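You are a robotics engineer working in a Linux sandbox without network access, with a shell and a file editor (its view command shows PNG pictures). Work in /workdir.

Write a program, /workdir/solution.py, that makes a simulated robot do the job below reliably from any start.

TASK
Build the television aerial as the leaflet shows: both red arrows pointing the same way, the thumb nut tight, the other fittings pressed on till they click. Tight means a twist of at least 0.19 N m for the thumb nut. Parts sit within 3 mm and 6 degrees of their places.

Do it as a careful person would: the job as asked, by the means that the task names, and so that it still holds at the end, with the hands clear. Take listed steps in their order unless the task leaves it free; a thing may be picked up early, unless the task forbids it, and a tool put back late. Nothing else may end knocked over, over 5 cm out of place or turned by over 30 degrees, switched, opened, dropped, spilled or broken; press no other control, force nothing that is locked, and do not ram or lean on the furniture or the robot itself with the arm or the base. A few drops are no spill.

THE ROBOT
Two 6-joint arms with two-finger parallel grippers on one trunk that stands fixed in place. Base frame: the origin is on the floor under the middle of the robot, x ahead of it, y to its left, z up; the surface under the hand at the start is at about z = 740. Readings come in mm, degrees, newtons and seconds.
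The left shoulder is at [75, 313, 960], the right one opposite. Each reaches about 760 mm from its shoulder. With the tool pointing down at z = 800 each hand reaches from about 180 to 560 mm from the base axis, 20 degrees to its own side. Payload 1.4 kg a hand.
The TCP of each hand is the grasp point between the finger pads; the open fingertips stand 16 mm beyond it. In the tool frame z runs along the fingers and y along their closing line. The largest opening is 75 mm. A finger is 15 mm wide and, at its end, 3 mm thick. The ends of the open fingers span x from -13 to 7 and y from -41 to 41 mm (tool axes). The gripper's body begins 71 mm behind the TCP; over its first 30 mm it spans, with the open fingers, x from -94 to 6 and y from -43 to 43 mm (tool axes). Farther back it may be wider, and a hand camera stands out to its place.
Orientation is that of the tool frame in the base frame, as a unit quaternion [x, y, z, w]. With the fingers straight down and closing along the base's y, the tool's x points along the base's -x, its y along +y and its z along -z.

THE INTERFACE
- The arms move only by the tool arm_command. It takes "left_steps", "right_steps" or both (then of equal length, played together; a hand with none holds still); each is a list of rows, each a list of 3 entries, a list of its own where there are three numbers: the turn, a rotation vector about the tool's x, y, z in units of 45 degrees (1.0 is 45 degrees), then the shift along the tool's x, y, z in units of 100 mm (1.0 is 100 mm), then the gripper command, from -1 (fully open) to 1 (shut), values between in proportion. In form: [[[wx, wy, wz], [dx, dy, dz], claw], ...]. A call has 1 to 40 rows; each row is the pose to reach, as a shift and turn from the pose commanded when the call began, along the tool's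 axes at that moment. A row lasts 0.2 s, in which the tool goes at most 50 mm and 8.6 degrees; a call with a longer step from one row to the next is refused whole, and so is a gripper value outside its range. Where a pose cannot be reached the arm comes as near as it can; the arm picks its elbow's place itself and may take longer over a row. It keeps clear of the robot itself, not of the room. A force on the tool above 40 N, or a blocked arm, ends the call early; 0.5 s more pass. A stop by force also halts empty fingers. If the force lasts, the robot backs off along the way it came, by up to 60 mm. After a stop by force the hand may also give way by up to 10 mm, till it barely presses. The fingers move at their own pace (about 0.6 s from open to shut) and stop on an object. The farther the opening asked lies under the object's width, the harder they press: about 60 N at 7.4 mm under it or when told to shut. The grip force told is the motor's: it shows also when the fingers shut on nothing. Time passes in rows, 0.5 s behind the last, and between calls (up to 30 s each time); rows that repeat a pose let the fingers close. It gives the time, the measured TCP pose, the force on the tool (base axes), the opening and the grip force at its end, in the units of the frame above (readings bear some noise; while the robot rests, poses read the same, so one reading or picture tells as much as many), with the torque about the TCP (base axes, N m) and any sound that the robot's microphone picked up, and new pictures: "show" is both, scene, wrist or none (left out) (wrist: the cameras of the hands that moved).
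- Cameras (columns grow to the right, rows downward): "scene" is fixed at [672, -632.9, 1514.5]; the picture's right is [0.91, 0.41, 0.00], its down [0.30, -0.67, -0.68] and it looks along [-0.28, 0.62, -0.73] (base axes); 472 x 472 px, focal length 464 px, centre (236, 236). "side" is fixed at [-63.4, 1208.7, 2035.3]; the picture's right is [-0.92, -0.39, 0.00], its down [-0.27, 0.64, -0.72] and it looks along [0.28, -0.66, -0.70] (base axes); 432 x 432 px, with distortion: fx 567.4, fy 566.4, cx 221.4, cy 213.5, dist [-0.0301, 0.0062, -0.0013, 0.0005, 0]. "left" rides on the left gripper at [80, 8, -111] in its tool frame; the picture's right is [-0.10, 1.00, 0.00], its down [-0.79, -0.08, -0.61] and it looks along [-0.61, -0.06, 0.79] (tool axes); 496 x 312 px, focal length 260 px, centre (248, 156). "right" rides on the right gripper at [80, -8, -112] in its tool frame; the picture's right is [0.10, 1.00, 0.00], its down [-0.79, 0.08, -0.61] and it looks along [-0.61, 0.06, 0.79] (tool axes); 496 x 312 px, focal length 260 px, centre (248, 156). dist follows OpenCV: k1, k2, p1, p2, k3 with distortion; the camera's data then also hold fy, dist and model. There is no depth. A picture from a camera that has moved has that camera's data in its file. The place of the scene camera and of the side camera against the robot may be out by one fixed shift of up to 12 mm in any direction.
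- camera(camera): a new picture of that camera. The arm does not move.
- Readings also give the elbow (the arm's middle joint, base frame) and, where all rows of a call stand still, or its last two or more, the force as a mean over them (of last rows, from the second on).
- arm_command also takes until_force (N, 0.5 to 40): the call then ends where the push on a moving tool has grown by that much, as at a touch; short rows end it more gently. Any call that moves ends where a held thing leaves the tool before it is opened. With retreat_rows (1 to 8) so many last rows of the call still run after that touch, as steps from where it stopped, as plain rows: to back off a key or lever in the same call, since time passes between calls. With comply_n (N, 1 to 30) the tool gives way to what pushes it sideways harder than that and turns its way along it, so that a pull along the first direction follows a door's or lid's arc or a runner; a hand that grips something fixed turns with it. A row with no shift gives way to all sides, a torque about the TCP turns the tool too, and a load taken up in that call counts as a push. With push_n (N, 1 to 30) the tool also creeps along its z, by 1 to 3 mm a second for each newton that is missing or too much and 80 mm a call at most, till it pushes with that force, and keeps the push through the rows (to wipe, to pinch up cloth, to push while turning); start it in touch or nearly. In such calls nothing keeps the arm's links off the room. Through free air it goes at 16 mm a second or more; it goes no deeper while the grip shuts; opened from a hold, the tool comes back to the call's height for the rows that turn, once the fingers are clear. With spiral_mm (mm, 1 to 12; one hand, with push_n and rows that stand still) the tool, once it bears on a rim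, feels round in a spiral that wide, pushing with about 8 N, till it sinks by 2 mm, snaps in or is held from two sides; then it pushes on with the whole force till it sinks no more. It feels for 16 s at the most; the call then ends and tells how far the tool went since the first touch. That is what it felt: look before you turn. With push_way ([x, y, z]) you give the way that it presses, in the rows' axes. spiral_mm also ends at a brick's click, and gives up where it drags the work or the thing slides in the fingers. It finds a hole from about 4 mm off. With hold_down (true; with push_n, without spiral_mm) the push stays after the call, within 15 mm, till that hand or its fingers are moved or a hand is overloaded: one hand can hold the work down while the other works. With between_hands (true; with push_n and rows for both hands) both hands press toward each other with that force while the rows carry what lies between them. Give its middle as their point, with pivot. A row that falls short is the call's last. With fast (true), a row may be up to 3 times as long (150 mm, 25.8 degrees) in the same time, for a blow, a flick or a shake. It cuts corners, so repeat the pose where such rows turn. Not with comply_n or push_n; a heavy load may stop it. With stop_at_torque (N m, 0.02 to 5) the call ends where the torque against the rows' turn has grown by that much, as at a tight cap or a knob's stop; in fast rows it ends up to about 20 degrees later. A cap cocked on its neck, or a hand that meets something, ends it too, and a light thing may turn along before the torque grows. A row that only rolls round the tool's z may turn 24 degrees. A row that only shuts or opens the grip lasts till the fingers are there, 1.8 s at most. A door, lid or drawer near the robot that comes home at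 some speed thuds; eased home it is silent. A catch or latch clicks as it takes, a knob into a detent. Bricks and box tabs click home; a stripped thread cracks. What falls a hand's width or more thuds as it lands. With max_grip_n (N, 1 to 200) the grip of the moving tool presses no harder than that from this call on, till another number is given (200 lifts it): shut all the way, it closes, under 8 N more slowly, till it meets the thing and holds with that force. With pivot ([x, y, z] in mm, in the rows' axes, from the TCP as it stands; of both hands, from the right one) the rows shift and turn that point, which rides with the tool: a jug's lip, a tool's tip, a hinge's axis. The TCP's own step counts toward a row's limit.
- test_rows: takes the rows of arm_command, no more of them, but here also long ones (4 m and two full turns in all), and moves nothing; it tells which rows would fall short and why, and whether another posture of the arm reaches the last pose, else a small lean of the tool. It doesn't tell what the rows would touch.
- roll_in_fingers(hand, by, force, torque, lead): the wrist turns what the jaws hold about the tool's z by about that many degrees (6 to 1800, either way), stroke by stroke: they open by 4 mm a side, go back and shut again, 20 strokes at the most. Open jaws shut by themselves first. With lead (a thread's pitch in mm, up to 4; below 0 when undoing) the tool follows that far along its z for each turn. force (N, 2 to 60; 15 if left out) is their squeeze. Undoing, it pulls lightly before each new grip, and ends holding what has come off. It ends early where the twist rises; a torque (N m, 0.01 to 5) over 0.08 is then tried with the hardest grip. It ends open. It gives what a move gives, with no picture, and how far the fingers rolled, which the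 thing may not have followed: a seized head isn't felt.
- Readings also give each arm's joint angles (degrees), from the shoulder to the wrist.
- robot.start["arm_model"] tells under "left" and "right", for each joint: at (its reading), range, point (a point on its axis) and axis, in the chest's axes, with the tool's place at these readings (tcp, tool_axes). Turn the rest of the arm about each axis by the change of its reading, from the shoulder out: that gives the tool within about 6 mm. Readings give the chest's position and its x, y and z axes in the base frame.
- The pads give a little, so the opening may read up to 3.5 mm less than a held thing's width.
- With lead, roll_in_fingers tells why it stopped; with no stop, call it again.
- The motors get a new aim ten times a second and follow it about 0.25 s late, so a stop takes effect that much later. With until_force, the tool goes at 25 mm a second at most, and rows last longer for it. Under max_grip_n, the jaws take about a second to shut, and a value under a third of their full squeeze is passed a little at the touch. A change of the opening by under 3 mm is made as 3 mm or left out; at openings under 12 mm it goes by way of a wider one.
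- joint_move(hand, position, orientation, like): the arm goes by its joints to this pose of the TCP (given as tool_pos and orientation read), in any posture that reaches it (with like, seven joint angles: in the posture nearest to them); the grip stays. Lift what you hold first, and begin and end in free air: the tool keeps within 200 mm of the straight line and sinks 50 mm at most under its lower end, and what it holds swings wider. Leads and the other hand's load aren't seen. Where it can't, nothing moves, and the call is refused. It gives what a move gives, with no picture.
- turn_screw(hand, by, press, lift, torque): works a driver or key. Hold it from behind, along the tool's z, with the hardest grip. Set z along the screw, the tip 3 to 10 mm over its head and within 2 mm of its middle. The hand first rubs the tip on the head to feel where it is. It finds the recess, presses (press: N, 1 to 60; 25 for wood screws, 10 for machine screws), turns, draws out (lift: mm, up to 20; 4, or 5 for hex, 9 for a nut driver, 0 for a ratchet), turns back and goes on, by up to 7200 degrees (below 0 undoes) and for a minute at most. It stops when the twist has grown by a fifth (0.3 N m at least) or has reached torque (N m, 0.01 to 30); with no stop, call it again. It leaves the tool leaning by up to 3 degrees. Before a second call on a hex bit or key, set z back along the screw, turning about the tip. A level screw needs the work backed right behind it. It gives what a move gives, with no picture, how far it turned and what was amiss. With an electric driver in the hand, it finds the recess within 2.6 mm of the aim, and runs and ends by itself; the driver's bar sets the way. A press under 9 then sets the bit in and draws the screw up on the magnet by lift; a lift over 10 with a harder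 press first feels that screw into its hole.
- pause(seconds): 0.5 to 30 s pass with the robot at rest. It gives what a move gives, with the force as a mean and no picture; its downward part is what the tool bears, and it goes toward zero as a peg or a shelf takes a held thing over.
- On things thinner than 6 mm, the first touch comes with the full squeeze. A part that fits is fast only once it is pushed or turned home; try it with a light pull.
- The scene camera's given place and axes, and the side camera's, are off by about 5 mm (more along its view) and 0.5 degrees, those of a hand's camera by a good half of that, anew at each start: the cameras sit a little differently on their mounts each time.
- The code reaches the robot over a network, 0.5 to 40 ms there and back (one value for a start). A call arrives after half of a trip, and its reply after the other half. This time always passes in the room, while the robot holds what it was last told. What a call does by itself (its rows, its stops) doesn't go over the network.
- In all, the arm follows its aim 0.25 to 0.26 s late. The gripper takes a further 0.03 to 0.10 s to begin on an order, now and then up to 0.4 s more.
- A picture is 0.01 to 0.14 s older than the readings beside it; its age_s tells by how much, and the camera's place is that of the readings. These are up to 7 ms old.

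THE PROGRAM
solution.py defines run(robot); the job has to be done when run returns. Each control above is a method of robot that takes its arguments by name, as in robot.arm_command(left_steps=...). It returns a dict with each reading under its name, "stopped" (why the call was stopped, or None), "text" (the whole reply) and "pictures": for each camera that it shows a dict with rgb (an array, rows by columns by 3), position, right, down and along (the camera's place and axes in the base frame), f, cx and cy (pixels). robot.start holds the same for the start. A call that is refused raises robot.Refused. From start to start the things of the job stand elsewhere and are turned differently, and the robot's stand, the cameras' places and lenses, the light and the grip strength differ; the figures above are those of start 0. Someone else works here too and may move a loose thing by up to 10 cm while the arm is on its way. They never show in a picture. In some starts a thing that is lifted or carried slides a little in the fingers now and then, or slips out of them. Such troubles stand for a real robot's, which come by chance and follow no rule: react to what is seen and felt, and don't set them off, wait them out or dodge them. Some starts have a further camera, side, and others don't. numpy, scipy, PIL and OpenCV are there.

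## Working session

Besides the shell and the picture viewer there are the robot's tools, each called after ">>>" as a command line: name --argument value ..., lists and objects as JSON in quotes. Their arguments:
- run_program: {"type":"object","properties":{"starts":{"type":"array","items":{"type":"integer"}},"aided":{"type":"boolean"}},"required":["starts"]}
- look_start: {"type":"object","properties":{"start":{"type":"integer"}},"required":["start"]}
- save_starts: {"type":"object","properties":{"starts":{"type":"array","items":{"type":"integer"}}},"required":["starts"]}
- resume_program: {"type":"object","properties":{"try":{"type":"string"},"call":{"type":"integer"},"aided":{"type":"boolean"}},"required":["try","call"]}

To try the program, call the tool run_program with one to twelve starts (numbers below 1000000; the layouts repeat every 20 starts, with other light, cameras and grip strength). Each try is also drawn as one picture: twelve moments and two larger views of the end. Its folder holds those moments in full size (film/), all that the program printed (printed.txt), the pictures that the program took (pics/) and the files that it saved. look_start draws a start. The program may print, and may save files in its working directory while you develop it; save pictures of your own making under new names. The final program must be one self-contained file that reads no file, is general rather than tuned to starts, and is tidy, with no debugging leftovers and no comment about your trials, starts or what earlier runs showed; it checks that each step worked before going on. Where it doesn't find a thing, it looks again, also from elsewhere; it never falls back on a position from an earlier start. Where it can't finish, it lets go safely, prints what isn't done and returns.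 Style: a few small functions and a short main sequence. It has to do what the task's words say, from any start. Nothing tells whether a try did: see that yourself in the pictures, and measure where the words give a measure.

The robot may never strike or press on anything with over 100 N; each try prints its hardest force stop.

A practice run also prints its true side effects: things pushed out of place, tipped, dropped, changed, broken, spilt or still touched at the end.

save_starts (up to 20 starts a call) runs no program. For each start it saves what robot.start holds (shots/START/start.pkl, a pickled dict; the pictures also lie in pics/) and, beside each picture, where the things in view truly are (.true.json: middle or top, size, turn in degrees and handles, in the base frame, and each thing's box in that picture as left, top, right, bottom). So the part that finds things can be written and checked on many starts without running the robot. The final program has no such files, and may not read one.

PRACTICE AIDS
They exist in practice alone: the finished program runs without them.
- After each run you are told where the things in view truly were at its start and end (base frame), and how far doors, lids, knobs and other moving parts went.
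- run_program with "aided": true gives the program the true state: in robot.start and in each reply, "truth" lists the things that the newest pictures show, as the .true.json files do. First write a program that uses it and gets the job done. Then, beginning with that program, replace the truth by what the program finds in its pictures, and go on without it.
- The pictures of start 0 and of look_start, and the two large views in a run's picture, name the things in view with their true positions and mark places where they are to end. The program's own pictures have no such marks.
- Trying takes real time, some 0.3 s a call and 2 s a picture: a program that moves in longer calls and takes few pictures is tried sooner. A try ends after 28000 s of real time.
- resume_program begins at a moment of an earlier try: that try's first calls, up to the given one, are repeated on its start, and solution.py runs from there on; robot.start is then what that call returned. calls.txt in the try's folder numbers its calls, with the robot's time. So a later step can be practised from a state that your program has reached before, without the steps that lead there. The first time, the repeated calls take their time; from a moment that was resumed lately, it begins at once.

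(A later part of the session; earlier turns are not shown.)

```bash
cd /workdir && cat src/80_plan.py src/82_hands.py
```

```text
# ---------------------------------------------------------------- planning a move

BACK_OFF = 45
LEG = 60
TIPS, REST_OF_HAND = [0, 3], [1, 2, 4, 5, 6, 7, 8, 9]


def strain(arm, G, pressing=False):
    """A price for tool poses that are slanted or near the joints' limits, or in which the wrist is too soft to press."""
    Q = arm.solve(G)
    spare, slant = arm.leeway(Q), np.degrees(np.arccos(np.clip(-G[..., 2, 2], -1, 1)))
    price = np.maximum(0, 22 - spare) * 1.5 + np.maximum(0, 60 - Q[..., 2]) / 2 + slant ** 2 / 150
    if pressing:
        azimuth, pitch = np.radians([Q[..., 0], Q[..., 1:4].sum(-1)])
        lever = norm(G[..., :2, :3] @ TCP[:3, 3] + 74 * np.stack([np.cos(azimuth), np.sin(azimuth)], -1) * np.sin(pitch)[..., None])
        price += np.minimum(np.maximum(0, lever - 70) ** 2 / 60, LEG + 30)
    return np.where(spare < 6, np.inf, price)


def fitting(world, arm, G, width, boxes, rise):
    """The price of the hand's want of room in a pose, and the opening that suits there."""
    Q = arm.solve(np.array([G, G @ shift(0, 0, -BACK_OFF), shift(0, 0, rise) @ G]))
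    if arm.leeway(Q).min() < 4:
        return np.inf, None
    options = [(np.inf, None)]
    for spare in (16, 11, 7):
        hand = hand_bodies(width, spare)
        tips = separation(apply(G, hand[TIPS]), boxes)
        sides = min(separation(apply(G @ shift(0, 0, -4), hand[TIPS]), boxes), tips + 4)
        room = min(world.room(arm, q, hand[REST_OF_HAND], boxes) for q in Q)
        if tips > -1.5 and sides > .5 and room > 2.5:
            options.append((5 * max(0, 4 - sides) + 2 * max(0, 14 - room) + 1.5 * (16 - spare), width + spare))
        if options[-1][0] < 7 or room < -4 or tips < -5:
            break
    return min(options, key=lambda option: option[0])


class Floor:
    """A map of how far each place of the table is from the things on it and from its bounds."""

    def __init__(self, world, boxes, margin=(0, 0)):
        self.low = world.area[0] - 40
        self.points = grid(self.low, world.area[1] + 120)
        inside = (self.points[..., :2] > world.area[0]) & (self.points[..., :2] < world.area[1] + margin)
        free = inside.all(-1).astype('u1')
        for box in boxes:
            cv2.fillConvexPoly(free, cv2.convexHull(np.rint((box[:, 1::-1] - self.low[::-1]) / CELL).astype('i4')), 0)
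        self.map = cv2.distanceTransform(free, cv2.DIST_L2, 5) * CELL - CELL / 2

    def room(self, points):
        k = np.clip(np.rint((points[..., :2] - self.low) / CELL).astype(int), 0, np.subtract(self.map.shape, 1))
        return self.map[k[..., 0], k[..., 1]]


def free_spots(world, part):
    """Places, well apart, where the table or a board is flat and free."""
    boxes = world.boxes([other for other in world.known() if other is not part])
    low = boxes[:, :, 2].max(1) < BOARD + 6
    floor = Floor(world, boxes[~low])
    floor.points[..., 2] = world.ground(floor.points)
    size = min(norm((part.body - part.middle)[0, :2]), 25) + 12
    rough = cv2.morphologyEx(floor.points[..., 2], cv2.MORPH_GRADIENT, np.ones((2 * int(size / CELL) + 1,) * 2)) > 1
    rough |= Floor(world, boxes[low & (boxes[:, :, 2].min(1) > TABLE + 4)]).map < size
    reach = np.min([np.abs(norm(floor.points[..., :2] - shoulder(hand)[:2]) - 330) for hand in SIDE], 0)
    score = np.minimum(floor.map, 70) - reach / 6 - norm(floor.points - world.middle(part)) / 20
    score[rough | (floor.map < size)] = -np.inf
    for _ in range(16):
        spot = floor.points[np.unravel_index(score.argmax(), score.shape)]
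        if score.max() > -np.inf:
            yield spot
        score[norm(floor.points - spot) < 55] = -np.inf


def waystations(world, part):
    """Poses in which a part may be set down to be taken anew."""
    rests = part.rests if abs(world.where(part)[2, 2]) < .9 or world.where(part)[2, 2] < 0 else part.rests[:1]
    return [shift(spot) @ turn(Z, yaw) @ rest for spot in free_spots(world, part) for rest in rests
            for yaw in range(0, 360 // len(part.turns) if abs(rest[2, 2]) > .9 else 360, 30)]


class Leg:
    """One move of a part: the arm, its grip, the openings at both ends and the pose that the part is left in."""

    def __init__(self, taking, arm, grip, width, openings, target, settled):
        self.taking, self.arm, self.grip, self.width, self.openings = taking, arm, grip, width, openings
        self.target, self.settled = target, settled


class Planner:
    """Finds the cheapest moves that take a part from the first of some poses to the second, by way of the
    others. Prices are kept for taking and leaving, by pose, arm, turn of the part and grip.
    They hold the arm's strain at first; the room for the hand is added where it matters."""

    def __init__(self, world, part, poses):
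        self.world, self.part = world, part
        self.boxes = [world.obstacles(arm, [part]) for arm in world.arms]
        own = as_boxes(part.shape.boxes)
        self.ways = [way for way in part.ways if separation(apply(way[0], hand_bodies(way[1], 7)[REST_OF_HAND]), own) > 1]
        self.grips = np.array([way[0] for way in self.ways])
        tips = np.array([0, part.tip, -part.tip] if part.tip else [0])
        self.options = np.array([M @ shift(part.middle) @ turn(Y, tip) @ shift(-part.middle) for tip in tips for M in part.turns])
        self.poses = np.array(poses)[:, None] @ self.options
        lowest = (self.poses[:, :, 2, :3] @ part.body.T).min(-1) + self.poses[:, :, 2, 3]
        self.poses[2:, len(part.turns):, 2, 3] += (lowest[:, :1] - lowest)[2:, len(part.turns):]
        G = self.poses[:, :, None] @ self.grips
        clear = (G[..., 2, :3] @ hand_bodies(30)[[2, 6, 9], :].reshape(-1, 3).T).min(-1) + G[..., 2, 3] > TABLE + 3
        prices = np.full((len(poses), len(world.arms)) + G.shape[1:3], np.inf)
        for k, arm in enumerate(world.arms):
            prices[:, k][clear] = strain(arm, G[clear])
            prices[1, k] = strain(arm, G[1], part.force > 0)
        tipped = np.repeat(tips != 0, len(part.turns))[:, None]
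        self.prices = np.array([np.where(tipped, np.inf, prices), prices + 15 * tipped])
        self.prices[1, 0] = self.prices[0, 1] = np.inf
        self.prices[1, 1, :, len(part.turns):] = np.inf
        self.openings, self.free = {}, {0, 1}
        for _, _, arm, _, way in part.failures:
            self.prices[0, 0, arm, :, way] += 25
        if part.holder in world.arms:
            self.prices[0, 0] = np.inf
            self.prices[part.leg.taking], self.openings[part.leg.taking] = 0, None

    def cheapest(self):
        """The cheapest moves by the prices as they stand, as indices of their takings and leavings."""
        take, leave = self.prices.min(3)
        take = take + [way[2] + LEG for way in self.ways]
        onward = [np.where(np.arange(len(take)) == 1, 0, np.inf)]
        for _ in range(4):
            held = (leave + onward[-1][:, None, None]).min(0)
            onward.append(np.minimum(onward[0], (take + held).min((1, 2))))
        pose, steps = 0, []
        while pose != 1 and onward[-1][pose] < np.inf:
            onward.pop()
            ends = leave + onward[-1][:, None, None]
            arm, way = np.unravel_index((take[pose] + ends.min(0)).argmin(), take[pose].shape)
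            for side, pose in enumerate((pose, ends[:, arm, way].argmin())):
                steps.append((side, pose, arm, self.prices[side, pose, arm, :, way].argmin(), way))
        return steps

    def check(self, step):
        side, pose, arm, option, way = step
        if pose not in self.free:
            self.free.add(pose)
            if separation(apply(shift(1.5 * Z) @ self.poses[pose, 0], self.part.shape.boxes), self.boxes[arm]) < 1:
                self.prices[:, pose] = np.inf
                return
        price, self.openings[step] = fitting(self.world, self.world.arms[arm], self.poses[pose, option] @ self.grips[way],
                                             self.ways[way][1], self.boxes[arm], 20 + self.part.depth * (pose < 2))
        self.prices[step] += price

    def solve(self):
        """The first of the cheapest moves and the price of them all."""
        for _ in range(2500):
            steps = self.cheapest()
            if not steps:
                break
            open_steps = [step for step in steps if step not in self.openings]
            if open_steps:
                self.check(min(open_steps, key=lambda step: step[1]))
                continue
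            (_, _, arm, turned, way), (_, pose, _, option, _) = steps[:2]
            back = inv(self.options[turned])
            return (Leg(steps[0], self.world.arms[arm], self.options[turned] @ self.grips[way], self.ways[way][1],
                        [self.openings[step] for step in steps[:2]], self.poses[pose, option] @ back,
                        None if pose == 1 else self.poses[pose, option % len(self.part.turns)] @ back),
                    sum(self.prices[step] + (self.ways[step[4]][2] + LEG) / 2 for step in steps))
        return None, np.inf


def plan(world, part):
    """The next move of a part on the way to its seat, if there is one, and the price of the whole way."""
    ends = [world.where(part), world.where(part.base) @ part.seat]
    leg, price = Planner(world, part, ends).solve()
    if price > 2 * LEG + 20 and part.holder is not part.base:
        return min((leg, price), Planner(world, part, ends + waystations(world, part)).solve(), key=lambda plan: plan[1])
    return leg, price


# ---------------------------------------------------------------- taking and placing

def see(world, arm, *parts, least=.45):
    """Takes in the hand's newest picture, which has to show some parts where they are thought to be."""
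    view = picture(world, arm)
    for part in parts:
        quality, n = world.track(view, part, least)
        if n and quality <= least:
            quality, n = world.track(view, part, least + .1, 3)
            if quality <= least + .1:
                raise Astray(part)
    return view


def grasp(world, arm, part, grip, width, opening):
    """Comes down on a part under the camera's eye and shuts the fingers on it."""
    planned = world.where(part)
    arm.set_opening(opening)
    travel(world, arm, planned @ grip @ shift(0, 0, -BACK_OFF), show=True)
    see(world, arm, *part.lineage()[::-1])
    if apart(planned, world.where(part))[0] > 15:
        raise Astray(part)
    arm.line(world.where(part) @ grip @ shift(0, 0, -16), show=True)
    see(world, arm, *part.lineage()[::-1])
    arm.line(world.where(part) @ grip @ shift(0, 0, -10), 4)
    arm.line(world.where(part) @ grip, 3, free=False)
    arm.open(0)
    if not -4.5 < arm.width - width < 2.5:
        arm.open(opening)
        arm.line(arm.tool @ shift(0, 0, -BACK_OFF), free=False)
        raise Trouble('the fingers have missed the %s' % part.name)


def take_hold(world, arm, part, grip):
    """Books a part as held, centred between the fingers and square to them."""
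    pose = inv(arm.tool) @ world.where(part)
    seen = apply(pose @ grip, PAD)
    pose = shift(seen * [1, 0, 1]) @ aligning(pose[:3, :3] @ unit(grip[:3, 1] * (np.abs(grip[:3, 1]) > .15)), Y) @ shift(-seen) @ pose
    world.put(part, pose, spread(1, .3, 1, 1, 2.5, 1, about=inv(pose) @ shift(PAD)), arm)
    arm.load, arm.held = part, arm.width


def see_load(world, arm, *others):
    """Takes in a picture of the held part, which may have slid down in the fingers, and of other parts."""
    part = arm.load
    view, pad = see(world, arm, *others), inv(part.pose) @ shift(PAD)
    down = pad @ aligning(Z, unit(-arm.tool[2, :3] * [1, 0, 1]))
    world.loosen(part, spread(.15, .05, .15, .1, .3, .1, about=pad))
    before, results = world.snapshot(), []
    for favour, slid, swung in ((1.12, 0, 0), (1, 5, 0), (1, 5, 12), (1, 5, -12), (1, 5, 28), (1, 5, -28)):
        world.loosen(part, spread(slid / 5, 0, slid, slid / 5, 2 * slid, slid / 5, about=down))
        part.pose = part.pose @ pad @ turn(Y, swung) @ inv(pad)
        results.append((favour * world.track(view, part, .4)[0], world.snapshot()))
        world.go_back(before)
        if len(results) > 1 and max(result[0] for result in results) > .7:
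            break
    world.go_back(max(results, key=lambda result: result[0])[1])


def pick_up(world, part, leg, lift=True):
    arm = leg.arm
    grasp(world, arm, part, leg.grip, leg.width, leg.openings[0])
    take_hold(world, arm, part, leg.grip)
    if lift:
        arm.line(shift(0, 0, 10) @ arm.tool, 4, free=False)
        arm.line(shift(0, 0, 12 + part.depth) @ arm.tool, 10, show=True)
        see_load(world, arm)


def let_go(world, arm, opening, pose, covariance, holder=None):
    """Opens the fingers and draws the hand back."""
    part, arm.load = arm.load, None
    world.put(part, pose, covariance, holder)
    arm.open(opening)
    arm.line(arm.tool @ shift(0, 0, -BACK_OFF), 8, free=False, show=True)


def set_down(world, part, leg):
    """Leaves the held part on the table or a board."""
    arm = leg.arm
    travel(world, arm, shift(0, 0, 25) @ leg.target @ inv(part.pose), show=True)
    see_load(world, arm)
    arm.line(shift(0, 0, 6) @ leg.target @ inv(part.pose), 6)
    arm.line(shift(0, 0, -1.5) @ leg.target @ inv(part.pose), 2, free=False)
    arm.bear(-1.5 * Z, PAD)
    let_go(world, arm, leg.openings[1], leg.settled, spread(2, 2, 1, 1, 1, 3))


def height(world, part):
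    """How far a part stands over its seat."""
    return (inv(world.where(part.base) @ part.seat) @ world.where(part))[2, 3]


def carry_to(world, part, goal, pace, **options):
    """Moves a held part straight to a pose that is given in the frame of its base."""
    return part.holder.line(world.where(part.base) @ goal @ inv(part.pose), pace, **options)


def miss(world, part, goal):
    return gap(world.where(part.base) @ goal, world.where(part))


def settle(world, part, goal):
    """Brings a held part to a pose in free air, by the arm's readings."""
    for _ in range(4):
        part.holder.target = part.holder.q
        carry_to(world, part, goal, 2)
        if norm(miss(world, part, goal)[:2]) < .6:
            break


def hover(world, part, goal):
    """Brings a held part to a pose in free air, guided by pictures of it and its base."""
    for _ in range(3):
        carry_to(world, part, goal @ shift(2 * Z), 6, show=True)
        see_load(world, part.holder, *part.base.lineage()[::-1])
        if norm(miss(world, part, goal @ shift(2 * Z)) * [1, 1, 1, 70, 70, 70]) < 4:
            break
    settle(world, part, goal)


def arrive(world, part, seat):
    """Carries the held part to over its seat. The boom would hide the mast, so it comes from the side."""
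    arm, over = part.holder, part.depth + 3 + 14 * (part.name == 'boom')
    aside = -22 * SIDE[arm.hand] * np.sign((seat @ inv(part.pose))[1, 1]) * (part.name == 'boom')
    travel(world, arm, world.where(part.base) @ seat @ shift(0, aside, over + 19) @ inv(part.pose), show=True)
    see_load(world, arm, *part.base.lineage()[::-1])
    if aside:
        hover(world, part, seat @ shift(0, 0, over))
    hover(world, part, seat @ shift(0, 0, part.depth + 3))


def wipe(world, part, rim, way):
    """Tilts the held part so that an edge dips in, draws it along till that edge catches, and rights it."""
    tilt = turn(np.cross(Z, way), -6 if part.name in ('mast', 'lid') else 6)
    settle(world, part, rim @ shift(1.8 * way + 2.5 * Z) @ tilt)
    legs = ((5, 1.8, -4, tilt), (12, -6, -4, tilt), (6, -4, -5, np.eye(4)), (5, 0, -5, np.eye(4)))
    part.holder.glide(*[(rows, world.where(part.base) @ rim @ shift(along * way + up * Z) @ M @ inv(part.pose))
                        for rows, along, up, M in legs], free=False)


def enter(world, part, seat):
    """Lowers the held part till it is on its way onto the seat. Where it lands on the rim,
    that tells its true height, and it is wiped over the rim from one side after another."""
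    arm, rim = part.holder, seat @ shift(0, 0, part.depth)
    arm.clicked = False
    carry_to(world, part, rim @ shift(-4 * Z), 1.2, free=False)
    for k in range(13):
        if height(world, part) < part.depth - 2:
            return carry_to(world, part, seat @ shift(-2.5 * Z), 2, free=False)
        world.touch(part, height(world, part) - part.depth)
        world.loosen(world.parts['foot'], spread(.2, .2, 0, 0, 0, .2))
        arm.line(shift(4 * Z) @ arm.tool, 3, free=False)
        way, aside = apply(turn(Z, 45 + 90 * k + 45 * (k // 4)), [X, 1.5 * (k // 4) * Y])
        if k % 2:
            hover(world, part, rim @ shift(3 * Z))
        wipe(world, part, rim @ shift(aside), way)
    raise Trouble("the %s doesn't go in" % part.name)


def press_home(part, most):
    """Presses harder and harder till the part clicks; a part without a catch is pressed lightly."""
    arm = part.holder
    for force in (8, 11, 13, 15, 17, 19, 22, 26) if part.force else (3, 5):
        if arm.clicked or force > most or not arm.bear(-force * Z, part.pose[:3, 3]):
            break
    arm.relax()
    return arm.clicked or not part.force


def holds_fast(part):
    """Whether a held part stays where it is under a light pull."""
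    arm, level = part.holder, part.holder.tool[2, 3]
    arm.bear(4.5 * Z, part.pose[:3, 3])
    fast = arm.tool[2, 3] < level + 3
    arm.relax()
    return fast


def confirm(world, part):
    """Whether a part is seen where it is thought to be, from the hand's present place or from another."""
    arm, ways = part.leg.arm, []
    view = picture(world, arm)
    while view is not None:
        if all(world.track(view, link, .45)[0] > .45 or link is not part for link in part.lineage()[::-1]):
            return True
        view = look_at(world, world.middle(part), 170, ways, [arm]) if len(ways) < 2 else None
    return False


def fit_on(world, part, leg, seated):
    """Puts the held part on its seat, lets go and looks whether it sits."""
    arm = leg.arm
    seat = inv(world.where(part.base)) @ leg.target
    home = seated and (press_home(part, part.force) or holds_fast(part))
    if not home:
        arrive(world, part, seat)
        enter(world, part, seat)
        home = press_home(part, part.force if seated else 19)
    world.loosen(world.parts['foot'], spread(.5, .5, 0, 0, 0, .3))
    let_go(world, arm, leg.openings[1], part.seat @ shift(0, 0, 0 if home else 2), spread(.4, .4, 1.5, .7, .7, 1), part.base)
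    home = home or arm.clicked
    if not confirm(world, part):
        raise Astray(part)
    if not home or height(world, part) > 2.5:
        raise Trouble("the %s isn't home" % part.name)
```

```bash
cd /workdir && cat src/84_foot.py src/86_nut.py src/89_job.py exp/dbg.py
```

```text
# ---------------------------------------------------------------- bringing the foot within reach

LIFT = 10.0
TRAIL = (9, 9, 2.5)
HOPELESS = 1e4
FOOT_OUTLINE = np.array([between(shift(a), shift(b), t)[:3, 3] * size for size in (1, .7, .35)
                         for a, b in zip(rect(204, 124, 0, r=32), np.roll(rect(204, 124, 0, r=32), -1, 0))
                         for t in np.arange(0, 1, 9 / max(norm(b - a), 9))])


def standing(places):
    """Poses on the table from rows of x, y and turn."""
    x, y, yaw = np.moveaxis(places, -1, 0)
    c, s, o = np.cos(np.radians(yaw)), np.sin(np.radians(yaw)), 0 * x
    return np.moveaxis(np.array([[c, -s, o, x], [s, c, o, y], [o, o, o + 1, o + TABLE], [o, o, o, o + 1]]), (0, 1), (-2, -1))


def foot_room(floor, places):
    poses = standing(places)
    return floor.room(FOOT_OUTLINE @ np.swapaxes(poses[..., :3, :3], -1, -2) + poses[..., None, :3, 3]).min(-1)


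def foot_price(world, places):
    """How ill some places of the foot suit the arms in the steps that are to come."""
    total = 0
    for part in world.parts.values():
        if part.seat is None or part.fitted:
            continue
        ways = [way for way in part.ways if way[0][2, 2] < -.7 and way[1] == part.ways[0][1]]
        holds = part.turns[:, None] @ np.array([way[0] for way in ways])
        seats = (standing(places) @ part.place())[:, None, None] @ holds
        options = []
        for arm in world.arms:
            leave, take = strain(arm, seats, part.force > 0), LEG + 20
            if part.pose is not None and part.pose[2, 2] > .7:
                take = np.minimum(strain(arm, part.pose @ holds).min(0), take)
            elif (part.name in ROD_LENGTHS) == (arm.hand == 'left'):
                take = 0
            if part.name == 'nut':
                take = take + 250 / ((leave < np.inf).sum(1) + 1e-3)
            options.append((leave.min(1) + take + [way[2] for way in ways]).min(1))
        total += np.minimum(np.min(options, 0), 400)
    return total


def foot_path(floor, start, goal):
    """Places along which the foot can be slid: straight to a spot with room, round, and straight on."""
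    paths = []
    for x, y, turns in itertools.product(np.arange(-20, 201, 20), np.arange(-120, 121, 20), (0, -1)):
        swing = (goal[2] - start[2]) % 360 + 360 * turns
        via, end = goal[:2] + (x, y), start[2] + swing
        corners = np.array([start, [*via, start[2]], [*via, end], [*goal[:2], end]])
        paths.append(np.concatenate([np.linspace(a, b, 16) for a, b in zip(corners, corners[1:])]))
        if not x and not y:
            paths.append(np.linspace(start, corners[-1], 48))
    paths = np.array(paths)
    room = np.array([foot_room(floor, path) for path in paths])
    need = np.minimum(22, np.minimum(room[:, :1] + np.arange(48), room[:, -1:] + np.arange(48)[::-1]) - 3)
    steps = np.diff(paths, axis=1)
    price = (norm(steps).sum(1) + (np.abs(steps[..., 2]) * paths[:, 1:, 0]).sum(1) / 150
             + 40 * np.maximum(0, need - room).max(1))
    path = paths[price.argmin()]
    along = np.r_[0, np.cumsum(norm(np.diff(path, axis=0) * (1, 1, 2)))]
    return np.transpose([np.interp(np.linspace(0, along[-1], int(along[-1] / 8) + 2), along, column) for column in path.T])


def plan_slide(world, path):
    """The arm and the grip on the mast that take the foot farthest along a path, and how far that is."""
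    foot, mast = world.parts['foot'], world.parts['mast']
    ways = [(M @ grip, width, price) for grip, width, price in mast.ways for M in mast.turns if grip[2, 2] < -.4]
    G = (standing(path) @ mast.pose)[:, None] @ np.array([way[0] for way in ways])
    options = []
    for arm in world.arms:
        prices, jumps = strain(arm, G), np.abs(np.diff(arm.solve(G), axis=0)).max(-1) > 30
        prices[1:][jumps] = np.inf
        prices = np.maximum.accumulate(prices) + [way[2] for way in ways] - 5 * np.arange(len(path))[:, None]
        prices[-1] -= 40
        options += [(prices[:, k].min(), arm, k, prices[:, k].argmin()) for k in range(len(ways))]
    best = (np.inf, None)
    for price, arm, k, end in sorted(options, key=lambda option: option[0]):
        if price >= best[0] or not end:
            continue
        if separation(apply(ways[k][0], hand_bodies(ways[k][1], 7)[REST_OF_HAND]), as_boxes(mast.shape.boxes)) < 1:
            continue
        boxes = world.obstacles(arm, world.group(foot))
        extra, opening = fitting(world, arm, G[0, k], ways[k][1], world.obstacles(arm, [mast]), 0)
        if opening:
            for n in [*range(3, end, 3), end]:
                if fitting(world, arm, G[n, k], ways[k][1], boxes, 0)[0] > 20:
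                    price, end = price + 5 * (end - n + 3) + 40, n - 3
                    break
        if opening and end > 0 and price + extra < best[0]:
            best = (price + extra, (arm, *ways[k][:2], opening, end))
    return best[1]


def slide_foot(world, path, arm, grip, width, opening):
    """Slides the foot along a path by the mast, with most of its weight on the hand."""
    foot, mast = world.parts['foot'], world.parts['mast']
    grasp(world, arm, mast, grip, width, opening)
    hold, centre = inv(foot.pose) @ arm.tool, apply(inv(arm.tool), world.middle(mast))
    arm.bear(LIFT * Z, centre, rows=5)
    ahead = path + unit(np.gradient(path, axis=0)) * TRAIL
    poses = standing(np.r_[ahead, ahead[-1:], ahead[-1:]]) @ inv(standing(path[0])) @ foot.pose
    arm.follow(arm.solve(poses @ hold), free=False, push=LIFT * Z, point=centre)
    arm.bear(-2 * Z, centre, rows=5)
    arm.relax()
    pose = arm.tool @ inv(hold)
    pose = shift(*pose[:2, 3], foot.pose[2, 3]) @ turn(Z, yaw_of(pose) - yaw_of(foot.pose)) @ frame(foot.pose[:3, :3])
    world.put(foot, pose, spread(5, 5, .7, .3, .3, 3))
    arm.open(opening)
    arm.line(arm.tool @ shift(0, 0, -BACK_OFF), 8, free=False, show=True)
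    see(world, arm, foot, mast)


def rehearse(world, place, enough):
    """The price of all the moves that are to come, with the foot at a place."""
    before, total = world.snapshot(), 0
    world.parts['foot'].pose = standing(place)
    for part in map(world.parts.get, ORDER):
        if not part.fitted and part.pose is not None and total < enough:
            total += min(plan(world, part)[1], HOPELESS)
        part.pose, part.holder = part.seat, part.base
    world.go_back(before)
    return total


def choose_place(world, floor, here):
    """The place for the foot from which the rest of the job is easiest; it may be the present one."""
    places = np.array(list(itertools.product(np.arange(290, 540, 10), np.arange(-80, 170, 15), np.arange(42, 139, 12))), float)
    places = np.r_[[here], places[foot_room(floor, places) > 14]]
    extras = np.r_[-40, 4 * np.maximum(0, 24 - foot_room(floor, places[1:]))]
    prices, best, chosen = foot_price(world, places) + extras, np.inf, here
    for count in range(16):
        k = prices.argmin()
        if prices[k] == np.inf or count >= 4 and best < HOPELESS:
            break
        total = rehearse(world, places[k], best - extras[k]) + extras[k] + foot_price(world, places[k:k + 1])[0] / 2
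        if total < best:
            best, chosen = total, places[k]
        prices[1:][norm((places[1:] - places[k]) * (1, 1, 2)) < 45] = prices[k] = np.inf
    return chosen


def bring_foot(world):
    """Moves the foot near, and turns it so that each end of the boom comes to the arm that has its parts."""
    foot, boom = world.parts['foot'], world.parts['boom']
    boxes = world.boxes([part for part in world.known() if foot not in part.lineage()])
    floor = Floor(world, np.r_[boxes, apply(boom.pose, [cuboid((-40, -24, 0), (40, 24, 9))])], (45, 0))
    goal = None
    for _ in range(4):
        here = np.array([*foot.pose[:2, 3], yaw_of(foot.pose)])
        goal = choose_place(world, floor, here) if goal is None else goal
        if np.less(apart(standing(here), standing(goal)), (18, 7)).all():
            return
        path = foot_path(floor, here, goal)
        way = plan_slide(world, path)
        if way is None:
            return
        slide_foot(world, path[:way[-1] + 1], *way[:-1])


# ---------------------------------------------------------------- the thumb nut

PITCH = 1.0
TWIST = .3


def stroke(world, arm, nut, ways):
    """The widest turn, clockwise from above, that a hand has room for on the nut.
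    Gives its merit, the way to hold the nut, and the turns of the nut along it."""
    seat, boxes, yaws = world.where(nut.base) @ nut.seat, world.obstacles(arm, [nut]), np.arange(360, -360, -8)
    turned, best = seat @ np.array([turn(Z, yaw) for yaw in yaws]), (0, None, None)
    for grip, width, price in ways:
        Q = arm.solve(turned @ grip)
        good = (arm.leeway(Q) > 7) & (np.abs(np.diff(Q, axis=0, prepend=Q[:1])).max(1) < 30)
        good[good] = [world.room(arm, q, hand_bodies(width, 10)[REST_OF_HAND], boxes) > 6 for q in Q[good]]
        run = 0
        for k, ok in enumerate(good):
            run = (run + 1) * ok
            merit = (run - 1) * (1 - abs(grip[0, 2]) * .8)
            if merit > best[0]:
                best = (merit, (grip, width), yaws[k + 1 - run:k + 1])
    return best


def twist(world, arm, grip, yaws, level, **options):
    """Turns the hand round the mast's screw, with the nut's grip at a height. False if it was stopped."""
    nut = world.parts['nut']
    axis = world.where(nut.base) @ nut.seat @ shift(level * Z)
    return arm.follow(arm.solve(np.array([axis @ turn(Z, yaw) @ grip for yaw in yaws])), **options)


def start_nut(world, nut, leg):
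    """Sets the held nut on the screw and gives it a first turn."""
    arm = leg.arm
    yaws = stroke(world, arm, nut, [(leg.grip, leg.width, 0)])[2]
    seat = nut.seat @ turn(Z, yaws[0])
    arrive(world, nut, seat)
    carry_to(world, nut, seat @ shift(0, 0, nut.depth - 5), 1.2, free=False)
    world.touch(nut, height(world, nut) - nut.depth + .7)
    twist(world, arm, inv(nut.pose), [*yaws, yaws[-1]], nut.depth - 6, free=False, stop_at_torque=.15)
    arm.relax()
    holds_fast(nut)
    let_go(world, arm, leg.openings[1], nut.seat @ shift(0, 0, nut.depth - 1.2), spread(.4, .4, 1, .7, .7, 1), nut.base)
    if not confirm(world, nut):
        raise Astray(nut)


def tighten(world, nut):
    """Runs the nut down stroke by stroke, and draws it tight in small steps."""
    (_, (grip, width), yaws), arm = max(((stroke(world, arm, nut, nut.ways[:6]), arm) for arm in world.arms), key=lambda s: s[0][0])
    grasp(world, arm, nut, turn(Z, yaws[0] - yaw_of(nut.pose)) @ grip, width, width + 12)
    snug = False
    for _ in range(int(3 * nut.depth / PITCH * 360 / np.ptp(yaws))):
        level = height(world, nut)
        if snug:
            for yaw in np.arange(yaws[0], yaws[-1], -4):
                twist(world, arm, grip, [yaw, yaw], level - 1, free=False)
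                if arm.torque[2] > TWIST:
                    break
            snug = arm.torque[2] > TWIST
            if snug:
                arm.relax()
                arm.open(width + 12)
                arm.line(arm.tool @ shift(0, 0, -BACK_OFF), 8, free=False, show=True)
                return
        else:
            snug = not twist(world, arm, grip, [*yaws, yaws[-1]], level - 2, free=False, stop_at_torque=.12)
        arm.relax()
        now = yaw_of(inv(world.where(nut.base)) @ arm.tool @ inv(grip))
        done = (yaws[0] - now + 20) % 360 - 20
        nut.pose = nut.seat @ shift(0, 0, max(0, level - done / 360 * PITCH))
        world.loosen(nut, spread(.1, .1, .3, 0, 0, 0))
        arm.open(width + 12)
        twist(world, arm, grip, [*np.arange(yaws[0] - done, yaws[0], 8), yaws[0], yaws[0]], height(world, nut), show=True)
        see(world, arm, *nut.lineage()[::-1])
        arm.line(world.where(nut.base) @ nut.seat @ shift(0, 0, height(world, nut)) @ turn(Z, yaws[0]) @ grip, 3)
        arm.open(0)
    raise Trouble("the nut doesn't get tight")


# ---------------------------------------------------------------- the job

def move(world, part):
    """Makes one move with a part: to its seat, or to a place from where it can be taken better."""
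    seated = part.holder is part.base
    if seated and part.name == 'nut':
        tighten(world, part)
        part.fitted = True
        return
    if part.holder is None:
        locate(world, part)
    leg = plan(world, part)[0]
    if leg is None:
        raise Trouble('no way was found to move the %s' % part.name)
    part.leg = leg
    if leg.arm.load is None:
        leg.arm.clicked = False
        pick_up(world, part, leg, not seated)
    if leg.settled is not None:
        set_down(world, part, leg)
    elif part.name == 'nut':
        start_nut(world, part, leg)
    else:
        fit_on(world, part, leg, seated)
        part.fitted = True


def withdraw(world):
    """Takes the hands a little away from whatever they are near."""
    for arm in world.arms:
        if world.room(arm, arm.q, world.hand(arm), world.obstacles(arm)) < 10:
            if not arm.load:
                arm.open(max(arm.width + 8, 30))
            arm.line(shift(30 * Z) @ arm.tool if arm.load else arm.tool @ shift(-30 * Z), 6, free=False)


def recover(world, part, trouble):
    """Gets ready to go on after a mishap."""
    if part.leg:
        part.failures.append(part.leg.taking)
    lost = getattr(trouble, 'part', None)
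    if lost is part and part.holder and not any(arm.load for arm in world.arms):
        world.forget(part)
    withdraw(world)
    if lost not in (None, part):
        locate(world, world.parts['foot'])


def put_on(world, part):
    """Takes a part to its seat, and tries again where something goes wrong."""
    for _ in range(12):
        try:
            move(world, part)
        except Trouble as trouble:
            print('trying again:', trouble)
            recover(world, part, trouble)
        if part.fitted:
            return
    raise Trouble('the %s could not be fitted' % part.name)
import time,traceback
W=[None]
def now(): return max(a.reply['t'] for a in W[0].arms)
D=np.array([1,1,1,57.3,57.3,57.3])
OUT=[]
def say(*a):
    OUT.append(' '.join(map(str,('%6.1f'%now(),*a))))
    if globals().get('LOUD'): print(OUT[-1],flush=True)
TAPE=[]
class Recorder:
    def __init__(s,robot): s.robot=robot; s.start=robot.start; s.Refused=robot.Refused; s.note('start',{},robot.start)
    def note(s,name,k,r):
        c=dict(r); c['pictures']={n:{**p,'rgb':cv2.imencode('.png',p['rgb'])[1]} for n,p in (r.get('pictures') or {}).items() if n in SIDE}
        TAPE.append((name,k,c)); return r
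    def __getattr__(s,name): return lambda **k:s.note(name,k,getattr(s.robot,name)(**k))
def dump():
    if globals().get('LOUD'): return
    pickle.dump(TAPE,open('tape.pkl','wb')); open('log.txt','w').write('\n'.join(OUT)+'\n')
    pickle.dump([{**r,'rgb':cv2.imencode('.png',r['rgb'])[1]} for r in LOG],open('log.pkl','wb'))
TH={}
_take=Arm.take
def _tk(self,reply):
    TH.update(truths(reply)); r=_take(self,reply)
    x=[l for l in reply['text'].split('\n') if l.startswith('heard')]
    if W[0] and (reply.get('stopped') or x or 'out of reach' in reply['text']): say('   !',self.hand,reply.get('stopped'),x,'out of reach' in reply['text'],self.force,self.width)
    return r
Arm.take=_tk
def centre(w,p):
    B=p.shape.boxes.reshape(-1,3); return apply(w.where(p),(B.min(0)+B.max(0))/2)
def tru(n):
    t=TH.get(n); return t and 'T(%d %d %d y%d t%d z%d)'%(*t['centre'],t['yaw'],t['tilt'],t['foot_top_z'][0])
def est(w,p):
    if p not in w.known(): return p.name+':none'
    M=w.where(p); return '%s(%d %d %d y%d t%d)'%(p.name,*np.rint(centre(w,p)),round(yaw_of(M)),round(np.degrees(np.arccos(np.clip(M[2,2],-1,1)))))
def wrap(name,after=None,before=None):
    f=globals()[name]
    def g(*a,**k):
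        if before: before(*a,**k)
        t=time.process_time(); r=f(*a,**k); g.cpu=time.process_time()-t
        if after: after(r,*a,**k)
        return r
    globals()[name]=g
QS=[]
_track=World.track
def _tr(self,view,part,*a,**k):
    r=_track(self,view,part,*a,**k); QS.append((part.name[:4],r[0])); return r
World.track=_tr
_pic=World.picture
def _pc(self,arm):
    v=_pic(self,arm); QS.clear(); keep(v,'',poses={p.name:self.where(p) for p in self.known()},white=arm.white); return v
World.picture=_pc
def stamp():
    w=W[0]
    if LOG and w:
        a=w.arms[LOG[-1]['hand']=='right']; LOG[-1].update(after={p.name:w.where(p) for p in w.known()},cam2=a.tool@a.mount,mount=a.mount)
_c2=Arm.call
def _call2(self,*a,**k):
    if LOG and 'after' not in LOG[-1]: stamp()
    return _c2(self,*a,**k)
Arm.call=_call2
def qs(): return '#%d '%(len(LOG)-1)+' '.join('%s%.2f'%q for q in dict(QS).items() if q[1] and q[0] not in('fitt','rod '))
def seat_of(world,part):
    now=world.where(part); seat=min(world.where(part.base)@part.seat@part.turns,key=lambda M:apart(M,now)[1])
    return seat@turn(Z,yaw_of(inv(seat)@now)) if len(part.turns)>2 else seat
def err(w,p): return gap(seat_of(w,p),w.where(p))*D
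wrap('survey',lambda r,w:say('survey',*[est(w,p) for p in w.parts.values()]))
wrap('examine',lambda r,w,p:say('examine',r,est(w,p),tru(p.name),'#%d'%(len(LOG)-1)))
REH=[0]
def _plan(R,w,p):
    r=R[0]
    if not REH[0] and r: say('plan',p.name,r.arm.hand,'final' if r.settled is None else ('stage',r.target[:3,3].round(),round(r.settled[2,2],1)),r.width,r.openings,r.arm.solve(w.where(p)@r.grip).round(),r.arm.solve(r.target@r.grip).round(),'cpu%.1f'%plan.cpu)
wrap('plan',_plan)
wrap('choose_place',lambda r,*a:(REH.__setitem__(0,0),say('place',a[-1],r,'cpu%.0f'%choose_place.cpu)),lambda *a:REH.__setitem__(0,1))
wrap('recover',None,lambda w,p,t:say('TROUBLE',t,est(w,p),tru(p.name)))
wrap('holds_fast',lambda r,p:say('  fast',r,err(W[0],p),tru(p.name)))
wrap('twist',lambda r,w,a,g,y,l,**o:o.get('free',1) or say('  twist',r,y[0],y[-1],round(l,1),a.torque,a.force,tru('nut')))
wrap('confirm',lambda r,w,p:say('  confirm',r,qs(),err(w,p)))
wrap('see',lambda r,w,a,*p,**k:p and not a.load and say('  see',qs()))
wrap('see_load',lambda r,w,a,*p:say('  load',qs(),gap(a.grip0,a.load.pose)*D,a.width))
wrap('take_hold',lambda r,w,a,p,g:(setattr(a,'grip0',p.pose),say('  hold',a.width,a.force,gap(inv(g),p.pose)*D)))
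def rel(w,p):
    B=w.parts['boom'] if p.base.name in('boom','dipole') else w.parts['foot']; b=B.name
    if p.name not in TH or b not in TH: return ''
    return 'estErr',(centre(w,p)-centre(w,B)-np.subtract(TH[p.name]['centre'],TH[b]['centre'])).round(1)
_sl=see_load
def see_load(w,a,*o):
    _sl(w,a,*o)
    if o: OUT[-1]+=' '+str(rel(w,a.load)[1:])
wrap('hover',lambda r,w,p,g:say('  above',miss(w,p,g)*D,(p.holder.target-p.holder.q)))
wrap('wipe',lambda r,w,p,*x:say('  wiped',err(w,p),p.holder.force))
_touch=World.touch
def _tc(w,p,e):
    a=err(w,p); _touch(w,p,e); say('  rim',a[:3],'->',err(w,p)[:3],p.holder.force)
World.touch=_tc
if globals().get('LOUD'):
    _fo=Arm.follow; Arm.follow=lambda *a,**k:_fo(*a,**k) or True
wrap('enter',lambda r,w,p,*a:say('  entered',err(w,p),p.holder.force))
wrap('press_home',lambda r,p,m:say('  pressed',r,err(W[0],p)))
wrap('fit_on',lambda r,w,p,*l:say('SITS',est(w,p),tru(p.name),err(w,p)))
wrap('slide_foot',lambda r,w,path,a,g,*x:say('slid',a.hand,path[0],path[-1],'slant%d'%np.degrees(np.arccos(-g[2,2])),est(w,w.parts['foot']),tru('foot')))
def save(w,tag=''):
    S=dict(P=w.P,area=w.area,fence=w.fence,tag=tag,TH=TH,arms=[{k:v for k,v in vars(a).items() if k not in('robot','reply','view','load')} for a in w.arms],
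           parts={n:(p.pose,p.last,getattr(p.holder,'name',None),p.fitted) for n,p in w.parts.items()})
    say('SAVED',tag,'call',len(TAPE)-1)
    if not globals().get('LOUD'): pickle.dump(S,open('state_%.1f.pkl'%now(),'wb'))
def load_state(w,f):
    S=pickle.load(open(f,'rb')); w.P,w.area,w.fence=S['P'],S['area'],S['fence']; TH.update(S['TH'])
    for a,d in zip(w.arms,S['arms']): vars(a).update(d)
    for n,(pose,last,h,*f) in S['parts'].items(): p=w.parts[n]; p.pose,p.last,p.holder,p.fitted=pose,last,h and w.parts[h],f[0] if f else bool(h)
    return S['tag']
def restore(robot):
    w=W[0]=World(robot if globals().get('LOUD') else Recorder(robot)); fs=sorted(glob.glob('/workdir/runs/*/state_%.1f.pkl'%robot.start['t']))
    fs=[f for f in fs if pickle.load(open(f,'rb')).get('key')==robot.start['left_tool_pos']+robot.start['right_tool_pos'] or abs(np.subtract(pickle.load(open(f,'rb'))['arms'][1]['read'],w.arms[1].read)).max()<.3]
    return w,(load_state(w,fs[-1]) if fs else None)
```

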